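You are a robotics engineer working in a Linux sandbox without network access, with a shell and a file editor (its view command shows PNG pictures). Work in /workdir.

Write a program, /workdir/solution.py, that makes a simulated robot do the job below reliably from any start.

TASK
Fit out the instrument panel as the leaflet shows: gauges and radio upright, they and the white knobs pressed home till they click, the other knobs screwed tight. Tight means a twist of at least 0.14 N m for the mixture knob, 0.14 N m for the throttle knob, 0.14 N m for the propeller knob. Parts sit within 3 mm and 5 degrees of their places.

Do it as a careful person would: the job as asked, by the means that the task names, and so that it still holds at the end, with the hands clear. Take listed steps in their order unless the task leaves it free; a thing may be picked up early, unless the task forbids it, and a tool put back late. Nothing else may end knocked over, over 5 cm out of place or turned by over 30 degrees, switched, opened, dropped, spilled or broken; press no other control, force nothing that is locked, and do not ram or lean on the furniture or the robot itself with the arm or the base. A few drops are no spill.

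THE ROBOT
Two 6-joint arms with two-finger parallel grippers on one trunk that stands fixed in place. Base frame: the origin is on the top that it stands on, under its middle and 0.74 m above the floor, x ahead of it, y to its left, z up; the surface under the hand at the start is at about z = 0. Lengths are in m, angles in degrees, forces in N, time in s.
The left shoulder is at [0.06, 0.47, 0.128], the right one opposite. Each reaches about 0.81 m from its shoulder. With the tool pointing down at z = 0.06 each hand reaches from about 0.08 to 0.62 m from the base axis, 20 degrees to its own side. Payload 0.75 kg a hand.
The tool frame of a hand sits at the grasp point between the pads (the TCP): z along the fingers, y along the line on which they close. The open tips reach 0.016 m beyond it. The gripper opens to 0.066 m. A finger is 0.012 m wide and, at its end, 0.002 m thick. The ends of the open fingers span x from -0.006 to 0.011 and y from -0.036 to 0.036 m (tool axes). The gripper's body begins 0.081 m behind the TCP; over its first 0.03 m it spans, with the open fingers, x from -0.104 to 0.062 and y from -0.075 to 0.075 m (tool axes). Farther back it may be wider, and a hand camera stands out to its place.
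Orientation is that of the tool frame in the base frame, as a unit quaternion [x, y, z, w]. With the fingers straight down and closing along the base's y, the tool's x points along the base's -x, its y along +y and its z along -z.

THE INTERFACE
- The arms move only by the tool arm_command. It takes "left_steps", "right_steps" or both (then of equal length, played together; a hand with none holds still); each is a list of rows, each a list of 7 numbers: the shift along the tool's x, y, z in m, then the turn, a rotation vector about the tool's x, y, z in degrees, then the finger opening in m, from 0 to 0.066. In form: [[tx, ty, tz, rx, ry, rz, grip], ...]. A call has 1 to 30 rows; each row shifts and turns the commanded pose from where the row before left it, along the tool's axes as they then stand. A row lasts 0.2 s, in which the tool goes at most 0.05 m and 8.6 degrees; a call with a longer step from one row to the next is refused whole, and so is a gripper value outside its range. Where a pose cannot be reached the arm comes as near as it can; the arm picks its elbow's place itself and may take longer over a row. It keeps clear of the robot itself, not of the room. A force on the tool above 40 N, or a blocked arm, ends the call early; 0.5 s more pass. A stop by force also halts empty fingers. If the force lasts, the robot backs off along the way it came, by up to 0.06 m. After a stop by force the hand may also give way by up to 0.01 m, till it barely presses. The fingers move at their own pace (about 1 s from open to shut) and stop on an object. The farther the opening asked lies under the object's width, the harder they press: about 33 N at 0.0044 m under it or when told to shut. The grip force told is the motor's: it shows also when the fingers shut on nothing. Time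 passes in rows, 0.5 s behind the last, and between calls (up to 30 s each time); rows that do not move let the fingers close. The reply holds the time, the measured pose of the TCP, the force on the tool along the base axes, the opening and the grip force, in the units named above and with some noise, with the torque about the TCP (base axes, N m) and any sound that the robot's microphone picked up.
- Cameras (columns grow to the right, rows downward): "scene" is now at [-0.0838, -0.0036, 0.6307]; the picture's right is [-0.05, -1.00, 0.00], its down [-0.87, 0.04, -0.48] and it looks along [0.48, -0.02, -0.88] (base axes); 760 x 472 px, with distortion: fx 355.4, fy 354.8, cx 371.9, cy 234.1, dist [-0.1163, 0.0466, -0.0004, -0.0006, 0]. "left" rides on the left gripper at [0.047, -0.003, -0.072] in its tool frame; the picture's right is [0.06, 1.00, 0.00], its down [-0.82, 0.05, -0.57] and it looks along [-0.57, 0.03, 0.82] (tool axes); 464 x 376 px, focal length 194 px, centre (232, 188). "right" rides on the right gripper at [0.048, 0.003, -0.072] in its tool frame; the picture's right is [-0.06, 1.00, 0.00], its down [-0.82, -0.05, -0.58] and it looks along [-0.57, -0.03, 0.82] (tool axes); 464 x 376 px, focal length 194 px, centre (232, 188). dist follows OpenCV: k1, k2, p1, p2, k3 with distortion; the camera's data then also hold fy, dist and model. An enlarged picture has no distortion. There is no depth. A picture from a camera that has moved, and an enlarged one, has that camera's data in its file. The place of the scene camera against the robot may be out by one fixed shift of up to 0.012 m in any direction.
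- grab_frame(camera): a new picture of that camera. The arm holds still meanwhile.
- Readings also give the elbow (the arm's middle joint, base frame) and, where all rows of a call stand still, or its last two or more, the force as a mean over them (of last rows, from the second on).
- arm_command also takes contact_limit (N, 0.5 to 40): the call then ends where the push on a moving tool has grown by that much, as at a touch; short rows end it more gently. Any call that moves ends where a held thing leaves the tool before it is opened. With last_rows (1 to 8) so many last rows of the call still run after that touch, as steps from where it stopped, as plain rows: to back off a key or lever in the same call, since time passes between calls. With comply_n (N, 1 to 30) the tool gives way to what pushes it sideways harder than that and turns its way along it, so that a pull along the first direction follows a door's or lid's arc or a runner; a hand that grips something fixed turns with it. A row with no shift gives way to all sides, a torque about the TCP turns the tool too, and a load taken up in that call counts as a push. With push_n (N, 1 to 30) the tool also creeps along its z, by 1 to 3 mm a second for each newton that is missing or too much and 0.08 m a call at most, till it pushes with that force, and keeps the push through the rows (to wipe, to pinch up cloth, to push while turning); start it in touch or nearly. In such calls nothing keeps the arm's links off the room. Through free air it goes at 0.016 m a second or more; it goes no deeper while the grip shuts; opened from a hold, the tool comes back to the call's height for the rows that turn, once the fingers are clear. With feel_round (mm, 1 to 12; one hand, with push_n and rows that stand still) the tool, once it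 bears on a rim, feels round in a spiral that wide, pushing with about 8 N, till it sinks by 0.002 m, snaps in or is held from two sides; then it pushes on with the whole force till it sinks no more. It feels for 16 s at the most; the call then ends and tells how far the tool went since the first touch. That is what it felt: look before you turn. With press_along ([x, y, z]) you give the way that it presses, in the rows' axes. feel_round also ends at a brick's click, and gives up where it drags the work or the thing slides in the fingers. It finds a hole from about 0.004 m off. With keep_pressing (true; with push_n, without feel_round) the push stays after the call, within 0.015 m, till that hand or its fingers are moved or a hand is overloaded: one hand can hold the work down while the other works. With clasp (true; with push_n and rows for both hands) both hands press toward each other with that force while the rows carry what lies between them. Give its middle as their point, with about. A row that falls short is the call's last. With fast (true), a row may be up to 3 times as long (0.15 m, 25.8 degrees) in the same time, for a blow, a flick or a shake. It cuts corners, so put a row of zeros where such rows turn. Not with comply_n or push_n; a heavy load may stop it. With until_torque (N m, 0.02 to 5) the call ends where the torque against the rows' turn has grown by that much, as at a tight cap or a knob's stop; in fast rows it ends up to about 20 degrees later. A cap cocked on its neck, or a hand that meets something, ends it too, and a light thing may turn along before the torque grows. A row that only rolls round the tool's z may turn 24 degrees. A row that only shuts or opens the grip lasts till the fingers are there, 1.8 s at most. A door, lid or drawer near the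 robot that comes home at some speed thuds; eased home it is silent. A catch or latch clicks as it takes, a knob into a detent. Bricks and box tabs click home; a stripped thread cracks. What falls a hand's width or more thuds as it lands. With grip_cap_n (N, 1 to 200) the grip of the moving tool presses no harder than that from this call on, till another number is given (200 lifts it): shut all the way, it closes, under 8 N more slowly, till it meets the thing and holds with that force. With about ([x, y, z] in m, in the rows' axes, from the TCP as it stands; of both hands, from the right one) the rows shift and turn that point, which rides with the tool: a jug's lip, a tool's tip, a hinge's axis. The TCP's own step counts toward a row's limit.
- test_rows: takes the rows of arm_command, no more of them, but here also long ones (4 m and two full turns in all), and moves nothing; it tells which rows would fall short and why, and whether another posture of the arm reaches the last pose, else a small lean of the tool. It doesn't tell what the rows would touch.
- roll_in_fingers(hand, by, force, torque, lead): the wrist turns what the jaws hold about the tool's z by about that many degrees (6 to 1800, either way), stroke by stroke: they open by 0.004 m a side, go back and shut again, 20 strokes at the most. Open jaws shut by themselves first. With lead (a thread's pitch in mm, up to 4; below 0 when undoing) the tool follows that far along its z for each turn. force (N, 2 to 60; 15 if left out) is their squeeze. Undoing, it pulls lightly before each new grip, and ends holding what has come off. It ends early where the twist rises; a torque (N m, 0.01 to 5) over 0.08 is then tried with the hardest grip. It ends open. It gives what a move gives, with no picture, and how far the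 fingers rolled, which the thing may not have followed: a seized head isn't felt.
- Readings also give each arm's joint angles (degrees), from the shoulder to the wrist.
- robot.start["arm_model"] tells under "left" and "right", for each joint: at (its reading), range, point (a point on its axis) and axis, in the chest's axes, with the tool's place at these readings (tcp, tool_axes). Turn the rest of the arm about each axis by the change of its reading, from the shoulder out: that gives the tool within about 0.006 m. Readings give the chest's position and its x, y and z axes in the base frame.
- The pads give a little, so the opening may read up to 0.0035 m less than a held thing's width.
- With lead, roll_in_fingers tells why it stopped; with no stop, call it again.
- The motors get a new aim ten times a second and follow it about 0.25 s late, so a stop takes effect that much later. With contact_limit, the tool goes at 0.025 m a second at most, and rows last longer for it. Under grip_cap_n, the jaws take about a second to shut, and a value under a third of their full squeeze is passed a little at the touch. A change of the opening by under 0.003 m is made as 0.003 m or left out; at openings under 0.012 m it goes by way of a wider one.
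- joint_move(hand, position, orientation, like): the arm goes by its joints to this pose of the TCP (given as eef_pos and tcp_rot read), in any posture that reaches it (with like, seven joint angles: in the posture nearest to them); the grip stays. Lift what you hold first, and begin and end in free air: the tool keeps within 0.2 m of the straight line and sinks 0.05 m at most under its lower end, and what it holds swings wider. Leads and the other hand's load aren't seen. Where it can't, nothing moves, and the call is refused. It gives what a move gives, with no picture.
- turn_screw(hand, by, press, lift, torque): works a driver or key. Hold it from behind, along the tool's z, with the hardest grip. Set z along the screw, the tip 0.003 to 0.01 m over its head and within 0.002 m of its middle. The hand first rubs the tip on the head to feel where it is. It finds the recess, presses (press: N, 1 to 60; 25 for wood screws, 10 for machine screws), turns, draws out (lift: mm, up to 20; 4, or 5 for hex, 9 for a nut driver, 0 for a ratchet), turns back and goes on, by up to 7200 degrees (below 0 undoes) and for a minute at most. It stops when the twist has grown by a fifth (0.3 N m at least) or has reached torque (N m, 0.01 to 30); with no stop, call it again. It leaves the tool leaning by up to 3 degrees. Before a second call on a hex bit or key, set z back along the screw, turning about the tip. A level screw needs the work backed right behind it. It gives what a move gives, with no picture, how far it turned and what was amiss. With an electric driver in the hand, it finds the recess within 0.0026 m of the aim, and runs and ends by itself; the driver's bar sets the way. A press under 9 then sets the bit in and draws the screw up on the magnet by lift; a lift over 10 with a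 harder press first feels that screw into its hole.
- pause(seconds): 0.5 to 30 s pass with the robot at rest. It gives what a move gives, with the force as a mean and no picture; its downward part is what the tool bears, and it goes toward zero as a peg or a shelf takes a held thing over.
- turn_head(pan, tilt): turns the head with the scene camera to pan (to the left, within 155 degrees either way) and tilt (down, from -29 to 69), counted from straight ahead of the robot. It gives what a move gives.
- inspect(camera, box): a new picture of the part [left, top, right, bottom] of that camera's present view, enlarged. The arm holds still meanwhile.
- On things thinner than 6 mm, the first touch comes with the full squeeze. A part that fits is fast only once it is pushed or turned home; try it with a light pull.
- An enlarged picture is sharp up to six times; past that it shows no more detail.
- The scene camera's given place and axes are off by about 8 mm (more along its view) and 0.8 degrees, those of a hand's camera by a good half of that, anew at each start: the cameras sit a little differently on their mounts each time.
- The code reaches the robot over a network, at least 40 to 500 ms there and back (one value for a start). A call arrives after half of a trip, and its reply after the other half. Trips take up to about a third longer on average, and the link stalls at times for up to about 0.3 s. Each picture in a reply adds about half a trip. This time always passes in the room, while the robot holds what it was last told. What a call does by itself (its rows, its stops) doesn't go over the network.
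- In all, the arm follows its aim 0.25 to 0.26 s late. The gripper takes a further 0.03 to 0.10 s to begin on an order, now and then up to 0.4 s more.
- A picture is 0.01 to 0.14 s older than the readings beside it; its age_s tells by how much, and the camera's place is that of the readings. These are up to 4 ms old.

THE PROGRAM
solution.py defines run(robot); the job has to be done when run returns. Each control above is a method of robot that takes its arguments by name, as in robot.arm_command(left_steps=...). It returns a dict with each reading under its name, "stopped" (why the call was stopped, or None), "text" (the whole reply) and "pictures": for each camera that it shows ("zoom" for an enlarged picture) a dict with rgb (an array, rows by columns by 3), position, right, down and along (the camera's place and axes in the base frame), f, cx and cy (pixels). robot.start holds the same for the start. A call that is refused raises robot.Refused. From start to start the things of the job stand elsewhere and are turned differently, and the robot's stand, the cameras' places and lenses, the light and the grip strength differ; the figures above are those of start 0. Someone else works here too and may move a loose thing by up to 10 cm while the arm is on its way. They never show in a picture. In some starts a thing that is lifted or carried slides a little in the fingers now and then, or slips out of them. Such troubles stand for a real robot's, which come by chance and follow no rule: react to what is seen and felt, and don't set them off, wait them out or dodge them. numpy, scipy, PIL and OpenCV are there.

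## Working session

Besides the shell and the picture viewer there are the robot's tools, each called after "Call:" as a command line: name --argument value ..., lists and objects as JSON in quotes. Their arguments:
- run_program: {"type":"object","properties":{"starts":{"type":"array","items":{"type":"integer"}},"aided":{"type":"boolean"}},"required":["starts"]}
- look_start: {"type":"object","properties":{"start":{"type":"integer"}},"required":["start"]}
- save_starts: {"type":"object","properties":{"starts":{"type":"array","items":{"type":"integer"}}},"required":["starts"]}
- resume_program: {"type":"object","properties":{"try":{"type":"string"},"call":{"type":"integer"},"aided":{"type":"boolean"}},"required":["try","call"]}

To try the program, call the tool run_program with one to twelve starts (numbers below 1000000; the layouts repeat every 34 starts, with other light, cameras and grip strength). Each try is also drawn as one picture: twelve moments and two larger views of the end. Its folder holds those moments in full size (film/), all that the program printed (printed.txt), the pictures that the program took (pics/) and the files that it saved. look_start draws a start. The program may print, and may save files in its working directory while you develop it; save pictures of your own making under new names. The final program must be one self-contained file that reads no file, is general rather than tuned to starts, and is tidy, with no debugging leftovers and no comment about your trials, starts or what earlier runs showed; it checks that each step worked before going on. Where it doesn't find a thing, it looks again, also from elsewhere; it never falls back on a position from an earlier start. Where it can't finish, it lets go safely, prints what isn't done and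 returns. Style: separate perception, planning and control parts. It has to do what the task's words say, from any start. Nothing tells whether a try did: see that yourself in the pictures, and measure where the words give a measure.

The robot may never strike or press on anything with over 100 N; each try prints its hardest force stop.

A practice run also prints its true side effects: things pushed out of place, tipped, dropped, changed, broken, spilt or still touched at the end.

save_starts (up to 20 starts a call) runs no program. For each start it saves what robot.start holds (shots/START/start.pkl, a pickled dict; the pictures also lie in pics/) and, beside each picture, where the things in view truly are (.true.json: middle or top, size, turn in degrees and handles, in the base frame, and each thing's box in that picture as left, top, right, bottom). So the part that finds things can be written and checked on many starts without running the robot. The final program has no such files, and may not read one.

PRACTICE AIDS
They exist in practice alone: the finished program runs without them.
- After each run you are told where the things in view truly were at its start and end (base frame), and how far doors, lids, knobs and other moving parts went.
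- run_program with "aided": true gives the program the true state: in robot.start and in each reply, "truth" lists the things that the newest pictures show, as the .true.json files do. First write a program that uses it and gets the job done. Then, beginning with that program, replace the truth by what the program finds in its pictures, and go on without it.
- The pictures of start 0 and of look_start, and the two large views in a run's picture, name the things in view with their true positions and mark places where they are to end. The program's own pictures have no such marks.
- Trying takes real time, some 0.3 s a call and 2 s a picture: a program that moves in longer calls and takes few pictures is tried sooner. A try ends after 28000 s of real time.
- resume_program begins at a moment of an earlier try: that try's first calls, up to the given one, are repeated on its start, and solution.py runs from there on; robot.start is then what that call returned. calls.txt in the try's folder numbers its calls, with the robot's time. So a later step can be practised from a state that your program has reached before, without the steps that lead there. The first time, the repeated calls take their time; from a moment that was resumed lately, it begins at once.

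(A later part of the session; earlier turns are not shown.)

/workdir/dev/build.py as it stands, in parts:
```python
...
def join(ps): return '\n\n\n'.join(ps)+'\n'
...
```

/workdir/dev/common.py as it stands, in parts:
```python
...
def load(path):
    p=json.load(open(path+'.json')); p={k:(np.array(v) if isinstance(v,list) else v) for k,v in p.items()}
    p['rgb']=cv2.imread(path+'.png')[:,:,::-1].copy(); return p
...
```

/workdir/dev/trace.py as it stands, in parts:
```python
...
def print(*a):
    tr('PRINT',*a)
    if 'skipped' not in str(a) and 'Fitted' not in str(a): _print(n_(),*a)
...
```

```bash
cd /workdir/dev; python3 - <<'E'
import pickle,glob,numpy as np
for d in sorted(glob.glob('../runs/023*')):
    L=pickle.load(open(d+'/log.pkl','rb')); o=[]
    for i,(n,k,r) in enumerate(L):
        if k.get('until_torque')==0.3:
            h='left' if 'left_steps' in k else 'right'
            tr={t['name']:t for t in r.get('truth',[])}
            o.append(f"{i}:{L[i-1][2][h+'_wrist_torque'][2]:.2f}>{r[h+'_wrist_torque'][2]:.2f}{'S' if r['stopped'] else ''} {r[h+'_joint angles'][6]-L[i-1][2][h+'_joint angles'][6]:.0f}deg g{r[h+'_grasp_force']:.0f}")
    print(d[-10:],' | '.join(o))
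L=pickle.load(open('../runs/023_start19/log.pkl','rb'))
print(L[699][2].keys()); print([t for t in L[-1][2].get('truth',[])][:2])
for i,(n,k,r) in enumerate(L):
    for t in r.get('truth',[]) or []:
        if t['name']=='propeller knob' and i>620: print(i,t)
E
```

```text
023_start1 494:-0.05>0.04S 0deg g33 | 591:-0.04>0.01S 4deg g33 | 658:0.02>0.02S 3deg g33
23_start12 
23_start19 594:-0.01>-0.03S 5deg g33 | 672:0.03>0.18 12deg g34 | 681:-0.04>0.33 11deg g33 | 691:0.03>0.29 12deg g34 | 699:-0.03>0.28 11deg g33 | 707:-0.03>0.36 11deg g33 | 715:-0.02>0.26 11deg g32 | 723:0.00>0.30 11deg g33 | 731:-0.03>0.03S 5deg g33 | 802:0.02>0.00S 10deg g33
23_start22 453:0.03>-0.05S -12deg g33 | 509:0.00>0.03S -0deg g33 | 560:-0.07>0.34 -13deg g33 | 568:0.00>-0.01S -0deg g33
23_start26 1495:-0.03>-0.05S 6deg g33 | 1568:0.04>0.33 10deg g33 | 1576:0.04>0.26 11deg g33 | 1584:0.01>0.01S 1deg g33 | 1656:0.00>0.00S 6deg g32
023_start3 601:0.01>0.02S 7deg g33 | 671:0.07>0.23 11deg g33 | 680:-0.07>0.33 11deg g33 | 689:0.01>0.18 11deg g33 | 697:-0.16>0.23 12deg g33 | 705:0.05>0.18 12deg g33 | 713:0.04>-0.01S 7deg g33
023_start5 519:-0.08>0.00S 4deg g32 | 582:0.01>0.02S 1deg g33 | 629:0.00>0.08 13deg g33 | 646:-0.03>0.31 11deg g33 | 658:0.01>0.04S 3deg g33
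023_start9 506:-0.09>0.03S 0deg g33 | 580:0.00>-0.01S 0deg g33 | 656:-0.09>0.07S 0deg g33
dict_keys(['stopped', 'text', 'time', 'left_eef_pos', 'left_tcp_rot', 'left_wrist_force', 'left_wrist_torque', 'left_grip_width', 'left_grasp_force', 'left_joint angles', 'left_elbow', 'right_eef_pos', 'right_tcp_rot', 'right_wrist_force', 'right_wrist_torque', 'right_grip_width', 'right_grasp_force', 'right_joint angles', 'right_elbow', "right joints allow a turn about the tool's z of", 'chest position', 'chest axes', 'head pan, tilt', 'stops so far', 'truth', 'pictures', 'real'])
[{'name': 'airspeed gauge', 'centre': [0.366, -0.032, 0.047], 'size': [0.054, 0.054, 0.033], 'yaw': -90.0, 'tilt': 0, 'foot_top_z': [0.03, 0.063]}, {'name': 'horizon gauge', 'centre': [0.366, -0.108, 0.041], 'size': [0.054, 0.054, 0.045], 'yaw': -90.0, 'tilt': 0, 'foot_top_z': [0.018, 0.063]}]
621 {'name': 'propeller knob', 'centre': [0.245, -0.399, 0.01], 'size': [0.028, 0.027, 0.02], 'yaw': 48.0, 'tilt': 0, 'foot_top_z': [0.0, 0.02]}
622 {'name': 'propeller knob', 'centre': [0.245, -0.399, 0.01], 'size': [0.028, 0.027, 0.02], 'yaw': 48.0, 'tilt': 0, 'foot_top_z': [0.0, 0.02]}
623 {'name': 'propeller knob', 'centre': [0.245, -0.399, 0.01], 'size': [0.028, 0.027, 0.02], 'yaw': 48.0, 'tilt': 0, 'foot_top_z': [0.0, 0.02]}
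624 {'name': 'propeller knob', 'centre': [0.243, -0.4, 0.067], 'size': [0.028, 0.027, 0.02], 'yaw': 48.0, 'tilt': 0, 'foot_top_z': [0.057, 0.077]}
625 {'name': 'propeller knob', 'centre': [0.243, -0.4, 0.068], 'size': [0.028, 0.027, 0.02], 'yaw': 48.0, 'tilt': 0, 'foot_top_z': [0.058, 0.077]}
626 {'name': 'propeller knob', 'centre': [0.293, -0.272, 0.111], 'size': [0.028, 0.027, 0.02], 'yaw': 137.0, 'tilt': 0, 'foot_top_z': [0.101, 0.121]}
627 {'name': 'propeller knob', 'centre': [0.293, -0.272, 0.111], 'size': [0.028, 0.027, 0.02], 'yaw': 137.0, 'tilt': 0, 'foot_top_z': [0.101, 0.121]}
628 {'name': 'propeller knob', 'centre': [0.293, -0.272, 0.095], 'size': [0.028, 0.027, 0.02], 'yaw': 137.0, 'tilt': 0, 'foot_top_z': [0.085, 0.105]}
629 {'name': 'propeller knob', 'centre': [0.293, -0.272, 0.095], 'size': [0.028, 0.027, 0.02], 'yaw': 137.0, 'tilt': 0, 'foot_top_z': [0.085, 0.105]}
630 {'name': 'propeller knob', 'centre': [0.293, -0.273, 0.095], 'size': [0.028, 0.027, 0.02], 'yaw': 137.0, 'tilt': 0, 'foot_top_z': [0.085, 0.104]}
631 {'name': 'propeller knob', 'centre': [0.294, -0.271, 0.096], 'size': [0.028, 0.027, 0.02], 'yaw': 137.0, 'tilt': 0, 'foot_top_z': [0.086, 0.106]}
632 {'name': 'propeller knob', 'centre': [0.294, -0.271, 0.096], 'size': [0.028, 0.027, 0.02], 'yaw': 137.0, 'tilt': 0, 'foot_top_z': [0.086, 0.106]}
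633 {'name': 'propeller knob', 'centre': [0.294, -0.272, 0.09], 'size': [0.028, 0.027, 0.02], 'yaw': 133.0, 'tilt': 0, 'foot_top_z': [0.08, 0.1]}
634 {'name': 'propeller knob', 'centre': [0.294, -0.272, 0.089], 'size': [0.028, 0.027, 0.02], 'yaw': -102.0, 'tilt': 0, 'foot_top_z': [0.079, 0.099]}
635 {'name': 'propeller knob', 'centre': [0.294, -0.272, 0.089], 'size': [0.028, 0.027, 0.02], 'yaw': -105.0, 'tilt': 0, 'foot_top_z': [0.079, 0.099]}
636 {'name': 'propeller knob', 'centre': [0.294, -0.272, 0.089], 'size': [0.028, 0.027, 0.02], 'yaw': -105.0, 'tilt': 0, 'foot_top_z': [0.079, 0.099]}
637 {'name': 'propeller knob', 'centre': [0.294, -0.272, 0.089], 'size': [0.028, 0.027, 0.02], 'yaw': -105.0, 'tilt': 0, 'foot_top_z': [0.079, 0.099]}
638 {'name': 'propeller knob', 'centre': [0.294, -0.272, 0.089], 'size': [0.028, 0.027, 0.02], 'yaw': -105.0, 'tilt': 0, 'foot_top_z': [0.079, 0.099]}
639 {'name': 'propeller knob', 'centre': [0.294, -0.272, 0.089], 'size': [0.028, 0.027, 0.02], 'yaw': -104.0, 'tilt': 0, 'foot_top_z': [0.079, 0.099]}
640 {'name': 'propeller knob', 'centre': [0.294, -0.272, 0.088], 'size': [0.028, 0.027, 0.02], 'yaw': -63.0, 'tilt': 0, 'foot_top_z': [0.078, 0.098]}
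641 {'name': 'propeller knob', 'centre': [0.294, -0.272, 0.088], 'size': [0.028, 0.027, 0.02], 'yaw': -64.0, 'tilt': 0, 'foot_top_z': [0.078, 0.098]}
642 {'name': 'propeller knob', 'centre': [0.294, -0.272, 0.088], 'size': [0.028, 0.027, 0.02], 'yaw': -64.0, 'tilt': 0, 'foot_top_z': [0.078, 0.098]}
643 {'name': 'propeller knob', 'centre': [0.294, -0.272, 0.088], 'size': [0.028, 0.027, 0.02], 'yaw': -63.0, 'tilt': 0, 'foot_top_z': [0.078, 0.098]}
644 {'name': 'propeller knob', 'centre': [0.294, -0.272, 0.087], 'size': [0.028, 0.027, 0.02], 'yaw': -22.0, 'tilt': 0, 'foot_top_z': [0.078, 0.097]}
645 {'name': 'propeller knob', 'centre': [0.294, -0.272, 0.087], 'size': [0.028, 0.027, 0.02], 'yaw': -22.0, 'tilt': 0, 'foot_top_z': [0.078, 0.097]}
646 {'name': 'propeller knob', 'centre': [0.294, -0.272, 0.087], 'size': [0.028, 0.027, 0.02], 'yaw': -22.0, 'tilt': 0, 'foot_top_z': [0.078, 0.097]}
647 {'name': 'propeller knob', 'centre': [0.294, -0.272, 0.087], 'size': [0.028, 0.027, 0.02], 'yaw': -21.0, 'tilt': 0, 'foot_top_z': [0.078, 0.097]}
648 {'name': 'propeller knob', 'centre': [0.294, -0.272, 0.086], 'size': [0.028, 0.027, 0.02], 'yaw': 23.0, 'tilt': 0, 'foot_top_z': [0.077, 0.096]}
649 {'name': 'propeller knob', 'centre': [0.294, -0.272, 0.086], 'size': [0.028, 0.027, 0.02], 'yaw': 22.0, 'tilt': 0, 'foot_top_z': [0.077, 0.096]}
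650 {'name': 'propeller knob', 'centre': [0.294, -0.272, 0.086], 'size': [0.028, 0.027, 0.02], 'yaw': 22.0, 'tilt': 0, 'foot_top_z': [0.077, 0.096]}
651 {'name': 'propeller knob', 'centre': [0.294, -0.272, 0.086], 'size': [0.028, 0.027, 0.02], 'yaw': 22.0, 'tilt': 0, 'foot_top_z': [0.077, 0.096]}
652 {'name': 'propeller knob', 'centre': [0.294, -0.272, 0.086], 'size': [0.028, 0.027, 0.02], 'yaw': 22.0, 'tilt': 0, 'foot_top_z': [0.077, 0.096]}
653 {'name': 'propeller knob', 'centre': [0.294, -0.272, 0.086], 'size': [0.028, 0.027, 0.02], 'yaw': 23.0, 'tilt': 0, 'foot_top_z': [0.077, 0.096]}
654 {'name': 'propeller knob', 'centre': [0.294, -0.272, 0.086], 'size': [0.028, 0.027, 0.02], 'yaw': 65.0, 'tilt': 0, 'foot_top_z': [0.076, 0.095]}
655 {'name': 'propeller knob', 'centre': [0.294, -0.272, 0.086], 'size': [0.028, 0.027, 0.02], 'yaw': 65.0, 'tilt': 0, 'foot_top_z': [0.076, 0.095]}
656 {'name': 'propeller knob', 'centre': [0.294, -0.272, 0.086], 'size': [0.028, 0.027, 0.02], 'yaw': 65.0, 'tilt': 0, 'foot_top_z': [0.076, 0.095]}
657 {'name': 'propeller knob', 'centre': [0.294, -0.272, 0.086], 'size': [0.028, 0.027, 0.02], 'yaw': 65.0, 'tilt': 0, 'foot_top_z': [0.076, 0.095]}
658 {'name': 'propeller knob', 'centre': [0.294, -0.272, 0.085], 'size': [0.028, 0.027, 0.02], 'yaw': 104.0, 'tilt': 0, 'foot_top_z': [0.075, 0.094]}
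659 {'name': 'propeller knob', 'centre': [0.294, -0.272, 0.085], 'size': [0.028, 0.027, 0.02], 'yaw': 104.0, 'tilt': 0, 'foot_top_z': [0.075, 0.094]}
660 {'name': 'propeller knob', 'centre': [0.294, -0.272, 0.085], 'size': [0.028, 0.027, 0.02], 'yaw': 104.0, 'tilt': 0, 'foot_top_z': [0.075, 0.094]}
661 {'name': 'propeller knob', 'centre': [0.294, -0.272, 0.085], 'size': [0.028, 0.027, 0.02], 'yaw': 104.0, 'tilt': 0, 'foot_top_z': [0.075, 0.094]}
662 {'name': 'propeller knob', 'centre': [0.294, -0.272, 0.084], 'size': [0.028, 0.027, 0.02], 'yaw': 142.0, 'tilt': 0, 'foot_top_z': [0.074, 0.094]}
663 {'name': 'propeller knob', 'centre': [0.294, -0.272, 0.084], 'size': [0.028, 0.027, 0.02], 'yaw': 142.0, 'tilt': 0, 'foot_top_z': [0.074, 0.094]}
664 {'name': 'propeller knob', 'centre': [0.294, -0.272, 0.084], 'size': [0.028, 0.027, 0.02], 'yaw': 142.0, 'tilt': 0, 'foot_top_z': [0.074, 0.094]}
665 {'name': 'propeller knob', 'centre': [0.294, -0.272, 0.084], 'size': [0.028, 0.027, 0.02], 'yaw': 142.0, 'tilt': 0, 'foot_top_z': [0.074, 0.094]}
666 {'name': 'propeller knob', 'centre': [0.294, -0.272, 0.084], 'size': [0.028, 0.027, 0.02], 'yaw': 142.0, 'tilt': 0, 'foot_top_z': [0.074, 0.094]}
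667 {'name': 'propeller knob', 'centre': [0.294, -0.272, 0.084], 'size': [0.028, 0.027, 0.02], 'yaw': 142.0, 'tilt': 0, 'foot_top_z': [0.074, 0.094]}
668 {'name': 'propeller knob', 'centre': [0.294, -0.272, 0.084], 'size': [0.028, 0.027, 0.02], 'yaw': 151.0, 'tilt': 0, 'foot_top_z': [0.074, 0.094]}
669 {'name': 'propeller knob', 'centre': [0.294, -0.272, 0.084], 'size': [0.028, 0.027, 0.02], 'yaw': 151.0, 'tilt': 0, 'foot_top_z': [0.074, 0.094]}
670 {'name': 'propeller knob', 'centre': [0.294, -0.272, 0.084], 'size': [0.028, 0.027, 0.02], 'yaw': 151.0, 'tilt': 0, 'foot_top_z': [0.074, 0.094]}
671 {'name': 'propeller knob', 'centre': [0.294, -0.272, 0.084], 'size': [0.028, 0.027, 0.02], 'yaw': 151.0, 'tilt': 0, 'foot_top_z': [0.074, 0.094]}
672 {'name': 'propeller knob', 'centre': [0.294, -0.272, 0.084], 'size': [0.028, 0.027, 0.02], 'yaw': 143.0, 'tilt': 0, 'foot_top_z': [0.074, 0.094]}
673 {'name': 'propeller knob', 'centre': [0.294, -0.272, 0.084], 'size': [0.028, 0.027, 0.02], 'yaw': 143.0, 'tilt': 0, 'foot_top_z': [0.074, 0.094]}
674 {'name': 'propeller knob', 'centre': [0.294, -0.272, 0.084], 'size': [0.028, 0.027, 0.02], 'yaw': 143.0, 'tilt': 0, 'foot_top_z': [0.074, 0.094]}
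675 {'name': 'propeller knob', 'centre': [0.294, -0.272, 0.084], 'size': [0.028, 0.027, 0.02], 'yaw': 143.0, 'tilt': 0, 'foot_top_z': [0.074, 0.094]}
676 {'name': 'propeller knob', 'centre': [0.294, -0.272, 0.084], 'size': [0.028, 0.027, 0.02], 'yaw': 152.0, 'tilt': 0, 'foot_top_z': [0.074, 0.094]}
677 {'name': 'propeller knob', 'centre': [0.294, -0.272, 0.084], 'size': [0.028, 0.027, 0.02], 'yaw': 153.0, 'tilt': 0, 'foot_top_z': [0.074, 0.094]}
678 {'name': 'propeller knob', 'centre': [0.294, -0.272, 0.084], 'size': [0.028, 0.027, 0.02], 'yaw': 153.0, 'tilt': 0, 'foot_top_z': [0.074, 0.094]}
679 {'name': 'propeller knob', 'centre': [0.294, -0.272, 0.084], 'size': [0.028, 0.027, 0.02], 'yaw': 153.0, 'tilt': 0, 'foot_top_z': [0.074, 0.094]}
680 {'name': 'propeller knob', 'centre': [0.294, -0.272, 0.084], 'size': [0.028, 0.027, 0.02], 'yaw': 153.0, 'tilt': 0, 'foot_top_z': [0.074, 0.094]}
681 {'name': 'propeller knob', 'centre': [0.294, -0.272, 0.084], 'size': [0.028, 0.027, 0.02], 'yaw': 143.0, 'tilt': 0, 'foot_top_z': [0.074, 0.094]}
682 {'name': 'propeller knob', 'centre': [0.294, -0.272, 0.084], 'size': [0.028, 0.027, 0.02], 'yaw': 143.0, 'tilt': 0, 'foot_top_z': [0.074, 0.094]}
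683 {'name': 'propeller knob', 'centre': [0.294, -0.272, 0.084], 'size': [0.028, 0.027, 0.02], 'yaw': 143.0, 'tilt': 0, 'foot_top_z': [0.074, 0.094]}
684 {'name': 'propeller knob', 'centre': [0.294, -0.272, 0.084], 'size': [0.028, 0.027, 0.02], 'yaw': 143.0, 'tilt': 0, 'foot_top_z': [0.074, 0.094]}
685 {'name': 'propeller knob', 'centre': [0.294, -0.272, 0.084], 'size': [0.028, 0.027, 0.02], 'yaw': 143.0, 'tilt': 0, 'foot_top_z': [0.074, 0.094]}
686 {'name': 'propeller knob', 'centre': [0.294, -0.272, 0.084], 'size': [0.028, 0.027, 0.02], 'yaw': 143.0, 'tilt': 0, 'foot_top_z': [0.074, 0.094]}
687 {'name': 'propeller knob', 'centre': [0.294, -0.272, 0.084], 'size': [0.028, 0.027, 0.02], 'yaw': 149.0, 'tilt': 0, 'foot_top_z': [0.074, 0.094]}
688 {'name': 'propeller knob', 'centre': [0.294, -0.272, 0.084], 'size': [0.028, 0.027, 0.02], 'yaw': 149.0, 'tilt': 0, 'foot_top_z': [0.074, 0.094]}
689 {'name': 'propeller knob', 'centre': [0.294, -0.272, 0.084], 'size': [0.028, 0.027, 0.02], 'yaw': 149.0, 'tilt': 0, 'foot_top_z': [0.074, 0.094]}
690 {'name': 'propeller knob', 'centre': [0.294, -0.272, 0.084], 'size': [0.028, 0.027, 0.02], 'yaw': 149.0, 'tilt': 0, 'foot_top_z': [0.074, 0.094]}
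691 {'name': 'propeller knob', 'centre': [0.294, -0.272, 0.084], 'size': [0.028, 0.027, 0.02], 'yaw': 138.0, 'tilt': 0, 'foot_top_z': [0.074, 0.094]}
692 {'name': 'propeller knob', 'centre': [0.294, -0.272, 0.084], 'size': [0.028, 0.027, 0.02], 'yaw': 138.0, 'tilt': 0, 'foot_top_z': [0.074, 0.094]}
693 {'name': 'propeller knob', 'centre': [0.294, -0.272, 0.084], 'size': [0.028, 0.027, 0.02], 'yaw': 138.0, 'tilt': 0, 'foot_top_z': [0.074, 0.094]}
694 {'name': 'propeller knob', 'centre': [0.294, -0.272, 0.084], 'size': [0.028, 0.027, 0.02], 'yaw': 138.0, 'tilt': 0, 'foot_top_z': [0.074, 0.094]}
695 {'name': 'propeller knob', 'centre': [0.294, -0.272, 0.084], 'size': [0.028, 0.027, 0.02], 'yaw': 150.0, 'tilt': 0, 'foot_top_z': [0.074, 0.094]}
696 {'name': 'propeller knob', 'centre': [0.294, -0.272, 0.084], 'size': [0.028, 0.027, 0.02], 'yaw': 151.0, 'tilt': 0, 'foot_top_z': [0.074, 0.094]}
697 {'name': 'propeller knob', 'centre': [0.294, -0.272, 0.084], 'size': [0.028, 0.027, 0.02], 'yaw': 151.0, 'tilt': 0, 'foot_top_z': [0.074, 0.094]}
698 {'name': 'propeller knob', 'centre': [0.294, -0.272, 0.084], 'size': [0.028, 0.027, 0.02], 'yaw': 151.0, 'tilt': 0, 'foot_top_z': [0.074, 0.094]}
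699 {'name': 'propeller knob', 'centre': [0.294, -0.272, 0.084], 'size': [0.028, 0.027, 0.02], 'yaw': 140.0, 'tilt': 0, 'foot_top_z': [0.074, 0.094]}
700 {'name': 'propeller knob', 'centre': [0.294, -0.272, 0.084], 'size': [0.028, 0.027, 0.02], 'yaw': 140.0, 'tilt': 0, 'foot_top_z': [0.074, 0.094]}
701 {'name': 'propeller knob', 'centre': [0.294, -0.272, 0.084], 'size': [0.028, 0.027, 0.02], 'yaw': 140.0, 'tilt': 0, 'foot_top_z': [0.074, 0.094]}
702 {'name': 'propeller knob', 'centre': [0.294, -0.272, 0.084], 'size': [0.028, 0.027, 0.02], 'yaw': 140.0, 'tilt': 0, 'foot_top_z': [0.074, 0.094]}
703 {'name': 'propeller knob', 'centre': [0.294, -0.272, 0.084], 'size': [0.028, 0.027, 0.02], 'yaw': 147.0, 'tilt': 0, 'foot_top_z': [0.074, 0.094]}
704 {'name': 'propeller knob', 'centre': [0.294, -0.272, 0.084], 'size': [0.028, 0.027, 0.02], 'yaw': 148.0, 'tilt': 0, 'foot_top_z': [0.074, 0.094]}
705 {'name': 'propeller knob', 'centre': [0.294, -0.272, 0.084], 'size': [0.028, 0.027, 0.02], 'yaw': 148.0, 'tilt': 0, 'foot_top_z': [0.074, 0.094]}
706 {'name': 'propeller knob', 'centre': [0.294, -0.272, 0.084], 'size': [0.028, 0.027, 0.02], 'yaw': 148.0, 'tilt': 0, 'foot_top_z': [0.074, 0.094]}
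707 {'name': 'propeller knob', 'centre': [0.294, -0.272, 0.084], 'size': [0.028, 0.027, 0.02], 'yaw': 137.0, 'tilt': 0, 'foot_top_z': [0.074, 0.094]}
708 {'name': 'propeller knob', 'centre': [0.294, -0.272, 0.084], 'size': [0.028, 0.027, 0.02], 'yaw': 137.0, 'tilt': 0, 'foot_top_z': [0.074, 0.094]}
709 {'name': 'propeller knob', 'centre': [0.294, -0.272, 0.084], 'size': [0.028, 0.027, 0.02], 'yaw': 137.0, 'tilt': 0, 'foot_top_z': [0.074, 0.094]}
710 {'name': 'propeller knob', 'centre': [0.294, -0.272, 0.084], 'size': [0.028, 0.027, 0.02], 'yaw': 137.0, 'tilt': 0, 'foot_top_z': [0.074, 0.094]}
711 {'name': 'propeller knob', 'centre': [0.294, -0.272, 0.084], 'size': [0.028, 0.027, 0.02], 'yaw': 148.0, 'tilt': 0, 'foot_top_z': [0.074, 0.094]}
712 {'name': 'propeller knob', 'centre': [0.294, -0.272, 0.084], 'size': [0.028, 0.027, 0.02], 'yaw': 149.0, 'tilt': 0, 'foot_top_z': [0.074, 0.094]}
713 {'name': 'propeller knob', 'centre': [0.294, -0.272, 0.084], 'size': [0.028, 0.027, 0.02], 'yaw': 149.0, 'tilt': 0, 'foot_top_z': [0.074, 0.094]}
714 {'name': 'propeller knob', 'centre': [0.294, -0.272, 0.084], 'size': [0.028, 0.027, 0.02], 'yaw': 149.0, 'tilt': 0, 'foot_top_z': [0.074, 0.094]}
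715 {'name': 'propeller knob', 'centre': [0.294, -0.272, 0.084], 'size': [0.028, 0.027, 0.02], 'yaw': 138.0, 'tilt': 0, 'foot_top_z': [0.074, 0.094]}
716 {'name': 'propeller knob', 'centre': [0.294, -0.272, 0.084], 'size': [0.028, 0.027, 0.02], 'yaw': 138.0, 'tilt': 0, 'foot_top_z': [0.074, 0.094]}
717 {'name': 'propeller knob', 'centre': [0.294, -0.272, 0.084], 'size': [0.028, 0.027, 0.02], 'yaw': 138.0, 'tilt': 0, 'foot_top_z': [0.074, 0.094]}
718 {'name': 'propeller knob', 'centre': [0.294, -0.272, 0.084], 'size': [0.028, 0.027, 0.02], 'yaw': 138.0, 'tilt': 0, 'foot_top_z': [0.074, 0.094]}
719 {'name': 'propeller knob', 'centre': [0.294, -0.272, 0.084], 'size': [0.028, 0.027, 0.02], 'yaw': 152.0, 'tilt': 0, 'foot_top_z': [0.074, 0.094]}
720 {'name': 'propeller knob', 'centre': [0.294, -0.272, 0.084], 'size': [0.028, 0.027, 0.02], 'yaw': 152.0, 'tilt': 0, 'foot_top_z': [0.074, 0.094]}
721 {'name': 'propeller knob', 'centre': [0.294, -0.272, 0.084], 'size': [0.028, 0.027, 0.02], 'yaw': 152.0, 'tilt': 0, 'foot_top_z': [0.074, 0.094]}
722 {'name': 'propeller knob', 'centre': [0.294, -0.272, 0.084], 'size': [0.028, 0.027, 0.02], 'yaw': 152.0, 'tilt': 0, 'foot_top_z': [0.074, 0.094]}
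723 {'name': 'propeller knob', 'centre': [0.294, -0.272, 0.084], 'size': [0.028, 0.027, 0.02], 'yaw': 141.0, 'tilt': 0, 'foot_top_z': [0.074, 0.094]}
724 {'name': 'propeller knob', 'centre': [0.294, -0.272, 0.084], 'size': [0.028, 0.027, 0.02], 'yaw': 141.0, 'tilt': 0, 'foot_top_z': [0.074, 0.094]}
725 {'name': 'propeller knob', 'centre': [0.294, -0.272, 0.084], 'size': [0.028, 0.027, 0.02], 'yaw': 141.0, 'tilt': 0, 'foot_top_z': [0.074, 0.094]}
726 {'name': 'propeller knob', 'centre': [0.294, -0.272, 0.084], 'size': [0.028, 0.027, 0.02], 'yaw': 141.0, 'tilt': 0, 'foot_top_z': [0.074, 0.094]}
727 {'name': 'propeller knob', 'centre': [0.294, -0.272, 0.084], 'size': [0.028, 0.027, 0.02], 'yaw': 139.0, 'tilt': 0, 'foot_top_z': [0.074, 0.094]}
728 {'name': 'propeller knob', 'centre': [0.294, -0.272, 0.084], 'size': [0.028, 0.027, 0.02], 'yaw': 139.0, 'tilt': 0, 'foot_top_z': [0.074, 0.094]}
729 {'name': 'propeller knob', 'centre': [0.294, -0.272, 0.084], 'size': [0.028, 0.027, 0.02], 'yaw': 139.0, 'tilt': 0, 'foot_top_z': [0.074, 0.094]}
730 {'name': 'propeller knob', 'centre': [0.294, -0.272, 0.084], 'size': [0.028, 0.027, 0.02], 'yaw': 139.0, 'tilt': 0, 'foot_top_z': [0.074, 0.094]}
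731 {'name': 'propeller knob', 'centre': [0.294, -0.272, 0.084], 'size': [0.028, 0.027, 0.02], 'yaw': 134.0, 'tilt': 0, 'foot_top_z': [0.074, 0.094]}
732 {'name': 'propeller knob', 'centre': [0.294, -0.272, 0.084], 'size': [0.028, 0.027, 0.02], 'yaw': 134.0, 'tilt': 0, 'foot_top_z': [0.074, 0.094]}
733 {'name': 'propeller knob', 'centre': [0.294, -0.272, 0.084], 'size': [0.028, 0.027, 0.02], 'yaw': 134.0, 'tilt': 0, 'foot_top_z': [0.074, 0.094]}
734 {'name': 'propeller knob', 'centre': [0.294, -0.272, 0.084], 'size': [0.028, 0.027, 0.02], 'yaw': 134.0, 'tilt': 0, 'foot_top_z': [0.074, 0.094]}
735 {'name': 'propeller knob', 'centre': [0.294, -0.272, 0.084], 'size': [0.028, 0.027, 0.02], 'yaw': 134.0, 'tilt': 0, 'foot_top_z': [0.074, 0.094]}
736 {'name': 'propeller knob', 'centre': [0.294, -0.272, 0.084], 'size': [0.028, 0.027, 0.02], 'yaw': 134.0, 'tilt': 0, 'foot_top_z': [0.074, 0.094]}
737 {'name': 'propeller knob', 'centre': [0.294, -0.272, 0.084], 'size': [0.028, 0.027, 0.02], 'yaw': 134.0, 'tilt': 0, 'foot_top_z': [0.074, 0.094]}
738 {'name': 'propeller knob', 'centre': [0.294, -0.272, 0.084], 'size': [0.028, 0.027, 0.02], 'yaw': 134.0, 'tilt': 0, 'foot_top_z': [0.074, 0.094]}
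739 {'name': 'propeller knob', 'centre': [0.294, -0.272, 0.084], 'size': [0.028, 0.027, 0.02], 'yaw': 134.0, 'tilt': 0, 'foot_top_z': [0.074, 0.094]}
740 {'name': 'propeller knob', 'centre': [0.294, -0.272, 0.084], 'size': [0.028, 0.027, 0.02], 'yaw': 134.0, 'tilt': 0, 'foot_top_z': [0.074, 0.094]}
741 {'name': 'propeller knob', 'centre': [0.294, -0.272, 0.084], 'size': [0.028, 0.027, 0.02], 'yaw': 134.0, 'tilt': 0, 'foot_top_z': [0.074, 0.094]}
742 {'name': 'propeller knob', 'centre': [0.294, -0.272, 0.084], 'size': [0.028, 0.027, 0.02], 'yaw': 134.0, 'tilt': 0, 'foot_top_z': [0.074, 0.094]}
743 {'name': 'propeller knob', 'centre': [0.294, -0.272, 0.084], 'size': [0.028, 0.027, 0.02], 'yaw': 134.0, 'tilt': 0, 'foot_top_z': [0.074, 0.094]}
744 {'name': 'propeller knob', 'centre': [0.294, -0.272, 0.084], 'size': [0.028, 0.027, 0.02], 'yaw': 134.0, 'tilt': 0, 'foot_top_z': [0.074, 0.094]}
745 {'name': 'propeller knob', 'centre': [0.294, -0.272, 0.084], 'size': [0.028, 0.027, 0.02], 'yaw': 134.0, 'tilt': 0, 'foot_top_z': [0.074, 0.094]}
746 {'name': 'propeller knob', 'centre': [0.294, -0.272, 0.084], 'size': [0.028, 0.027, 0.02], 'yaw': 134.0, 'tilt': 0, 'foot_top_z': [0.074, 0.094]}
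747 {'name': 'propeller knob', 'centre': [0.294, -0.272, 0.084], 'size': [0.028, 0.027, 0.02], 'yaw': 134.0, 'tilt': 0, 'foot_top_z': [0.074, 0.094]}
748 {'name': 'propeller knob', 'centre': [0.294, -0.272, 0.084], 'size': [0.028, 0.027, 0.02], 'yaw': 134.0, 'tilt': 0, 'foot_top_z': [0.074, 0.094]}
749 {'name': 'propeller knob', 'centre': [0.294, -0.272, 0.084], 'size': [0.028, 0.027, 0.02], 'yaw': 134.0, 'tilt': 0, 'foot_top_z': [0.074, 0.094]}
750 {'name': 'propeller knob', 'centre': [0.294, -0.272, 0.084], 'size': [0.028, 0.027, 0.02], 'yaw': 134.0, 'tilt': 0, 'foot_top_z': [0.074, 0.094]}
751 {'name': 'propeller knob', 'centre': [0.294, -0.272, 0.084], 'size': [0.028, 0.027, 0.02], 'yaw': 134.0, 'tilt': 0, 'foot_top_z': [0.074, 0.094]}
752 {'name': 'propeller knob', 'centre': [0.294, -0.272, 0.084], 'size': [0.028, 0.027, 0.02], 'yaw': 134.0, 'tilt': 0, 'foot_top_z': [0.074, 0.094]}
753 {'name': 'propeller knob', 'centre': [0.294, -0.272, 0.084], 'size': [0.028, 0.027, 0.02], 'yaw': 134.0, 'tilt': 0, 'foot_top_z': [0.074, 0.094]}
754 {'name': 'propeller knob', 'centre': [0.294, -0.272, 0.084], 'size': [0.028, 0.027, 0.02], 'yaw': 134.0, 'tilt': 0, 'foot_top_z': [0.074, 0.094]}
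755 {'name': 'propeller knob', 'centre': [0.294, -0.272, 0.084], 'size': [0.028, 0.027, 0.02], 'yaw': 134.0, 'tilt': 0, 'foot_top_z': [0.074, 0.094]}
756 {'name': 'propeller knob', 'centre': [0.294, -0.272, 0.084], 'size': [0.028, 0.027, 0.02], 'yaw': 134.0, 'tilt': 0, 'foot_top_z': [0.074, 0.094]}
757 {'name': 'propeller knob', 'centre': [0.294, -0.272, 0.084], 'size': [0.028, 0.027, 0.02], 'yaw': 134.0, 'tilt': 0, 'foot_top_z': [0.074, 0.094]}
758 {'name': 'propeller knob', 'centre': [0.294, -0.272, 0.084], 'size': [0.028, 0.027, 0.02], 'yaw': 134.0, 'tilt': 0, 'foot_top_z': [0.074, 0.094]}
759 {'name': 'propeller knob', 'centre': [0.294, -0.272, 0.084], 'size': [0.028, 0.027, 0.02], 'yaw': 134.0, 'tilt': 0, 'foot_top_z': [0.074, 0.094]}
760 {'name': 'propeller knob', 'centre': [0.294, -0.272, 0.084], 'size': [0.028, 0.027, 0.02], 'yaw': 134.0, 'tilt': 0, 'foot_top_z': [0.074, 0.094]}
761 {'name': 'propeller knob', 'centre': [0.294, -0.272, 0.084], 'size': [0.028, 0.027, 0.02], 'yaw': 134.0, 'tilt': 0, 'foot_top_z': [0.074, 0.094]}
762 {'name': 'propeller knob', 'centre': [0.294, -0.272, 0.084], 'size': [0.028, 0.027, 0.02], 'yaw': 134.0, 'tilt': 0, 'foot_top_z': [0.074, 0.094]}
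763 {'name': 'propeller knob', 'centre': [0.294, -0.272, 0.084], 'size': [0.028, 0.027, 0.02], 'yaw': 134.0, 'tilt': 0, 'foot_top_z': [0.074, 0.094]}
764 {'name': 'propeller knob', 'centre': [0.294, -0.272, 0.084], 'size': [0.028, 0.027, 0.02], 'yaw': 134.0, 'tilt': 0, 'foot_top_z': [0.074, 0.094]}
765 {'name': 'propeller knob', 'centre': [0.294, -0.272, 0.084], 'size': [0.028, 0.027, 0.02], 'yaw': 134.0, 'tilt': 0, 'foot_top_z': [0.074, 0.094]}
766 {'name': 'propeller knob', 'centre': [0.294, -0.272, 0.084], 'size': [0.028, 0.027, 0.02], 'yaw': 134.0, 'tilt': 0, 'foot_top_z': [0.074, 0.094]}
767 {'name': 'propeller knob', 'centre': [0.294, -0.272, 0.084], 'size': [0.028, 0.027, 0.02], 'yaw': 134.0, 'tilt': 0, 'foot_top_z': [0.074, 0.094]}
768 {'name': 'propeller knob', 'centre': [0.294, -0.272, 0.084], 'size': [0.028, 0.027, 0.02], 'yaw': 134.0, 'tilt': 0, 'foot_top_z': [0.074, 0.094]}
769 {'name': 'propeller knob', 'centre': [0.294, -0.272, 0.084], 'size': [0.028, 0.027, 0.02], 'yaw': 134.0, 'tilt': 0, 'foot_top_z': [0.074, 0.094]}
770 {'name': 'propeller knob', 'centre': [0.294, -0.272, 0.084], 'size': [0.028, 0.027, 0.02], 'yaw': 134.0, 'tilt': 0, 'foot_top_z': [0.074, 0.094]}
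771 {'name': 'propeller knob', 'centre': [0.294, -0.272, 0.084], 'size': [0.028, 0.027, 0.02], 'yaw': 134.0, 'tilt': 0, 'foot_top_z': [0.074, 0.094]}
772 {'name': 'propeller knob', 'centre': [0.294, -0.272, 0.084], 'size': [0.028, 0.027, 0.02], 'yaw': 134.0, 'tilt': 0, 'foot_top_z': [0.074, 0.094]}
773 {'name': 'propeller knob', 'centre': [0.294, -0.272, 0.084], 'size': [0.028, 0.027, 0.02], 'yaw': 134.0, 'tilt': 0, 'foot_top_z': [0.074, 0.094]}
774 {'name': 'propeller knob', 'centre': [0.294, -0.272, 0.084], 'size': [0.028, 0.027, 0.02], 'yaw': 134.0, 'tilt': 0, 'foot_top_z': [0.074, 0.094]}
775 {'name': 'propeller knob', 'centre': [0.294, -0.272, 0.084], 'size': [0.028, 0.027, 0.02], 'yaw': 134.0, 'tilt': 0, 'foot_top_z': [0.074, 0.094]}
776 {'name': 'propeller knob', 'centre': [0.294, -0.272, 0.084], 'size': [0.028, 0.027, 0.02], 'yaw': 134.0, 'tilt': 0, 'foot_top_z': [0.074, 0.094]}
777 {'name': 'propeller knob', 'centre': [0.294, -0.272, 0.084], 'size': [0.028, 0.027, 0.02], 'yaw': 134.0, 'tilt': 0, 'foot_top_z': [0.074, 0.094]}
778 {'name': 'propeller knob', 'centre': [0.294, -0.272, 0.084], 'size': [0.028, 0.027, 0.02], 'yaw': 134.0, 'tilt': 0, 'foot_top_z': [0.074, 0.094]}
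779 {'name': 'propeller knob', 'centre': [0.294, -0.272, 0.084], 'size': [0.028, 0.027, 0.02], 'yaw': 134.0, 'tilt': 0, 'foot_top_z': [0.074, 0.094]}
780 {'name': 'propeller knob', 'centre': [0.294, -0.272, 0.084], 'size': [0.028, 0.027, 0.02], 'yaw': 134.0, 'tilt': 0, 'foot_top_z': [0.074, 0.094]}
781 {'name': 'propeller knob', 'centre': [0.294, -0.272, 0.084], 'size': [0.028, 0.027, 0.02], 'yaw': 134.0, 'tilt': 0, 'foot_top_z': [0.074, 0.094]}
782 {'name': 'propeller knob', 'centre': [0.294, -0.272, 0.084], 'size': [0.028, 0.027, 0.02], 'yaw': 134.0, 'tilt': 0, 'foot_top_z': [0.074, 0.094]}
783 {'name': 'propeller knob', 'centre': [0.294, -0.272, 0.084], 'size': [0.028, 0.027, 0.02], 'yaw': 134.0, 'tilt': 0, 'foot_top_z': [0.074, 0.094]}
784 {'name': 'propeller knob', 'centre': [0.294, -0.272, 0.084], 'size': [0.028, 0.027, 0.02], 'yaw': 134.0, 'tilt': 0, 'foot_top_z': [0.074, 0.094]}
785 {'name': 'propeller knob', 'centre': [0.294, -0.272, 0.084], 'size': [0.028, 0.027, 0.02], 'yaw': 134.0, 'tilt': 0, 'foot_top_z': [0.074, 0.094]}
786 {'name': 'propeller knob', 'centre': [0.294, -0.272, 0.084], 'size': [0.028, 0.027, 0.02], 'yaw': 134.0, 'tilt': 0, 'foot_top_z': [0.074, 0.094]}
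787 {'name': 'propeller knob', 'centre': [0.294, -0.272, 0.084], 'size': [0.028, 0.027, 0.02], 'yaw': 134.0, 'tilt': 0, 'foot_top_z': [0.074, 0.094]}
788 {'name': 'propeller knob', 'centre': [0.294, -0.272, 0.084], 'size': [0.028, 0.027, 0.02], 'yaw': 134.0, 'tilt': 0, 'foot_top_z': [0.074, 0.094]}
789 {'name': 'propeller knob', 'centre': [0.294, -0.272, 0.084], 'size': [0.028, 0.027, 0.02], 'yaw': 134.0, 'tilt': 0, 'foot_top_z': [0.074, 0.094]}
790 {'name': 'propeller knob', 'centre': [0.294, -0.272, 0.084], 'size': [0.028, 0.027, 0.02], 'yaw': 134.0, 'tilt': 0, 'foot_top_z': [0.074, 0.094]}
791 {'name': 'propeller knob', 'centre': [0.294, -0.272, 0.084], 'size': [0.028, 0.027, 0.02], 'yaw': 134.0, 'tilt': 0, 'foot_top_z': [0.074, 0.094]}
792 {'name': 'propeller knob', 'centre': [0.294, -0.272, 0.084], 'size': [0.028, 0.027, 0.02], 'yaw': 134.0, 'tilt': 0, 'foot_top_z': [0.074, 0.094]}
793 {'name': 'propeller knob', 'centre': [0.294, -0.272, 0.084], 'size': [0.028, 0.027, 0.02], 'yaw': 134.0, 'tilt': 0, 'foot_top_z': [0.074, 0.094]}
794 {'name': 'propeller knob', 'centre': [0.294, -0.272, 0.084], 'size': [0.028, 0.027, 0.02], 'yaw': 134.0, 'tilt': 0, 'foot_top_z': [0.074, 0.094]}
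795 {'name': 'propeller knob', 'centre': [0.294, -0.272, 0.084], 'size': [0.028, 0.027, 0.02], 'yaw': 134.0, 'tilt': 0, 'foot_top_z': [0.074, 0.094]}
796 {'name': 'propeller knob', 'centre': [0.294, -0.272, 0.084], 'size': [0.028, 0.027, 0.02], 'yaw': 134.0, 'tilt': 0, 'foot_top_z': [0.074, 0.094]}
797 {'name': 'propeller knob', 'centre': [0.294, -0.272, 0.084], 'size': [0.028, 0.027, 0.02], 'yaw': 134.0, 'tilt': 0, 'foot_top_z': [0.074, 0.094]}
798 {'name': 'propeller knob', 'centre': [0.294, -0.272, 0.084], 'size': [0.028, 0.027, 0.02], 'yaw': 134.0, 'tilt': 0, 'foot_top_z': [0.074, 0.094]}
799 {'name': 'propeller knob', 'centre': [0.294, -0.272, 0.084], 'size': [0.028, 0.027, 0.02], 'yaw': 134.0, 'tilt': 0, 'foot_top_z': [0.074, 0.094]}
800 {'name': 'propeller knob', 'centre': [0.294, -0.272, 0.084], 'size': [0.028, 0.027, 0.02], 'yaw': 134.0, 'tilt': 0, 'foot_top_z': [0.074, 0.094]}
801 {'name': 'propeller knob', 'centre': [0.294, -0.272, 0.084], 'size': [0.028, 0.027, 0.02], 'yaw': 134.0, 'tilt': 0, 'foot_top_z': [0.074, 0.094]}
802 {'name': 'propeller knob', 'centre': [0.294, -0.272, 0.084], 'size': [0.028, 0.027, 0.02], 'yaw': 134.0, 'tilt': 0, 'foot_top_z': [0.074, 0.094]}
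803 {'name': 'propeller knob', 'centre': [0.294, -0.272, 0.084], 'size': [0.028, 0.027, 0.02], 'yaw': 134.0, 'tilt': 0, 'foot_top_z': [0.074, 0.094]}
804 {'name': 'propeller knob', 'centre': [0.294, -0.272, 0.084], 'size': [0.028, 0.027, 0.02], 'yaw': 134.0, 'tilt': 0, 'foot_top_z': [0.074, 0.094]}
805 {'name': 'propeller knob', 'centre': [0.294, -0.272, 0.084], 'size': [0.028, 0.027, 0.02], 'yaw': 134.0, 'tilt': 0, 'foot_top_z': [0.074, 0.094]}
806 {'name': 'propeller knob', 'centre': [0.294, -0.272, 0.084], 'size': [0.028, 0.027, 0.02], 'yaw': 134.0, 'tilt': 0, 'foot_top_z': [0.074, 0.094]}
```

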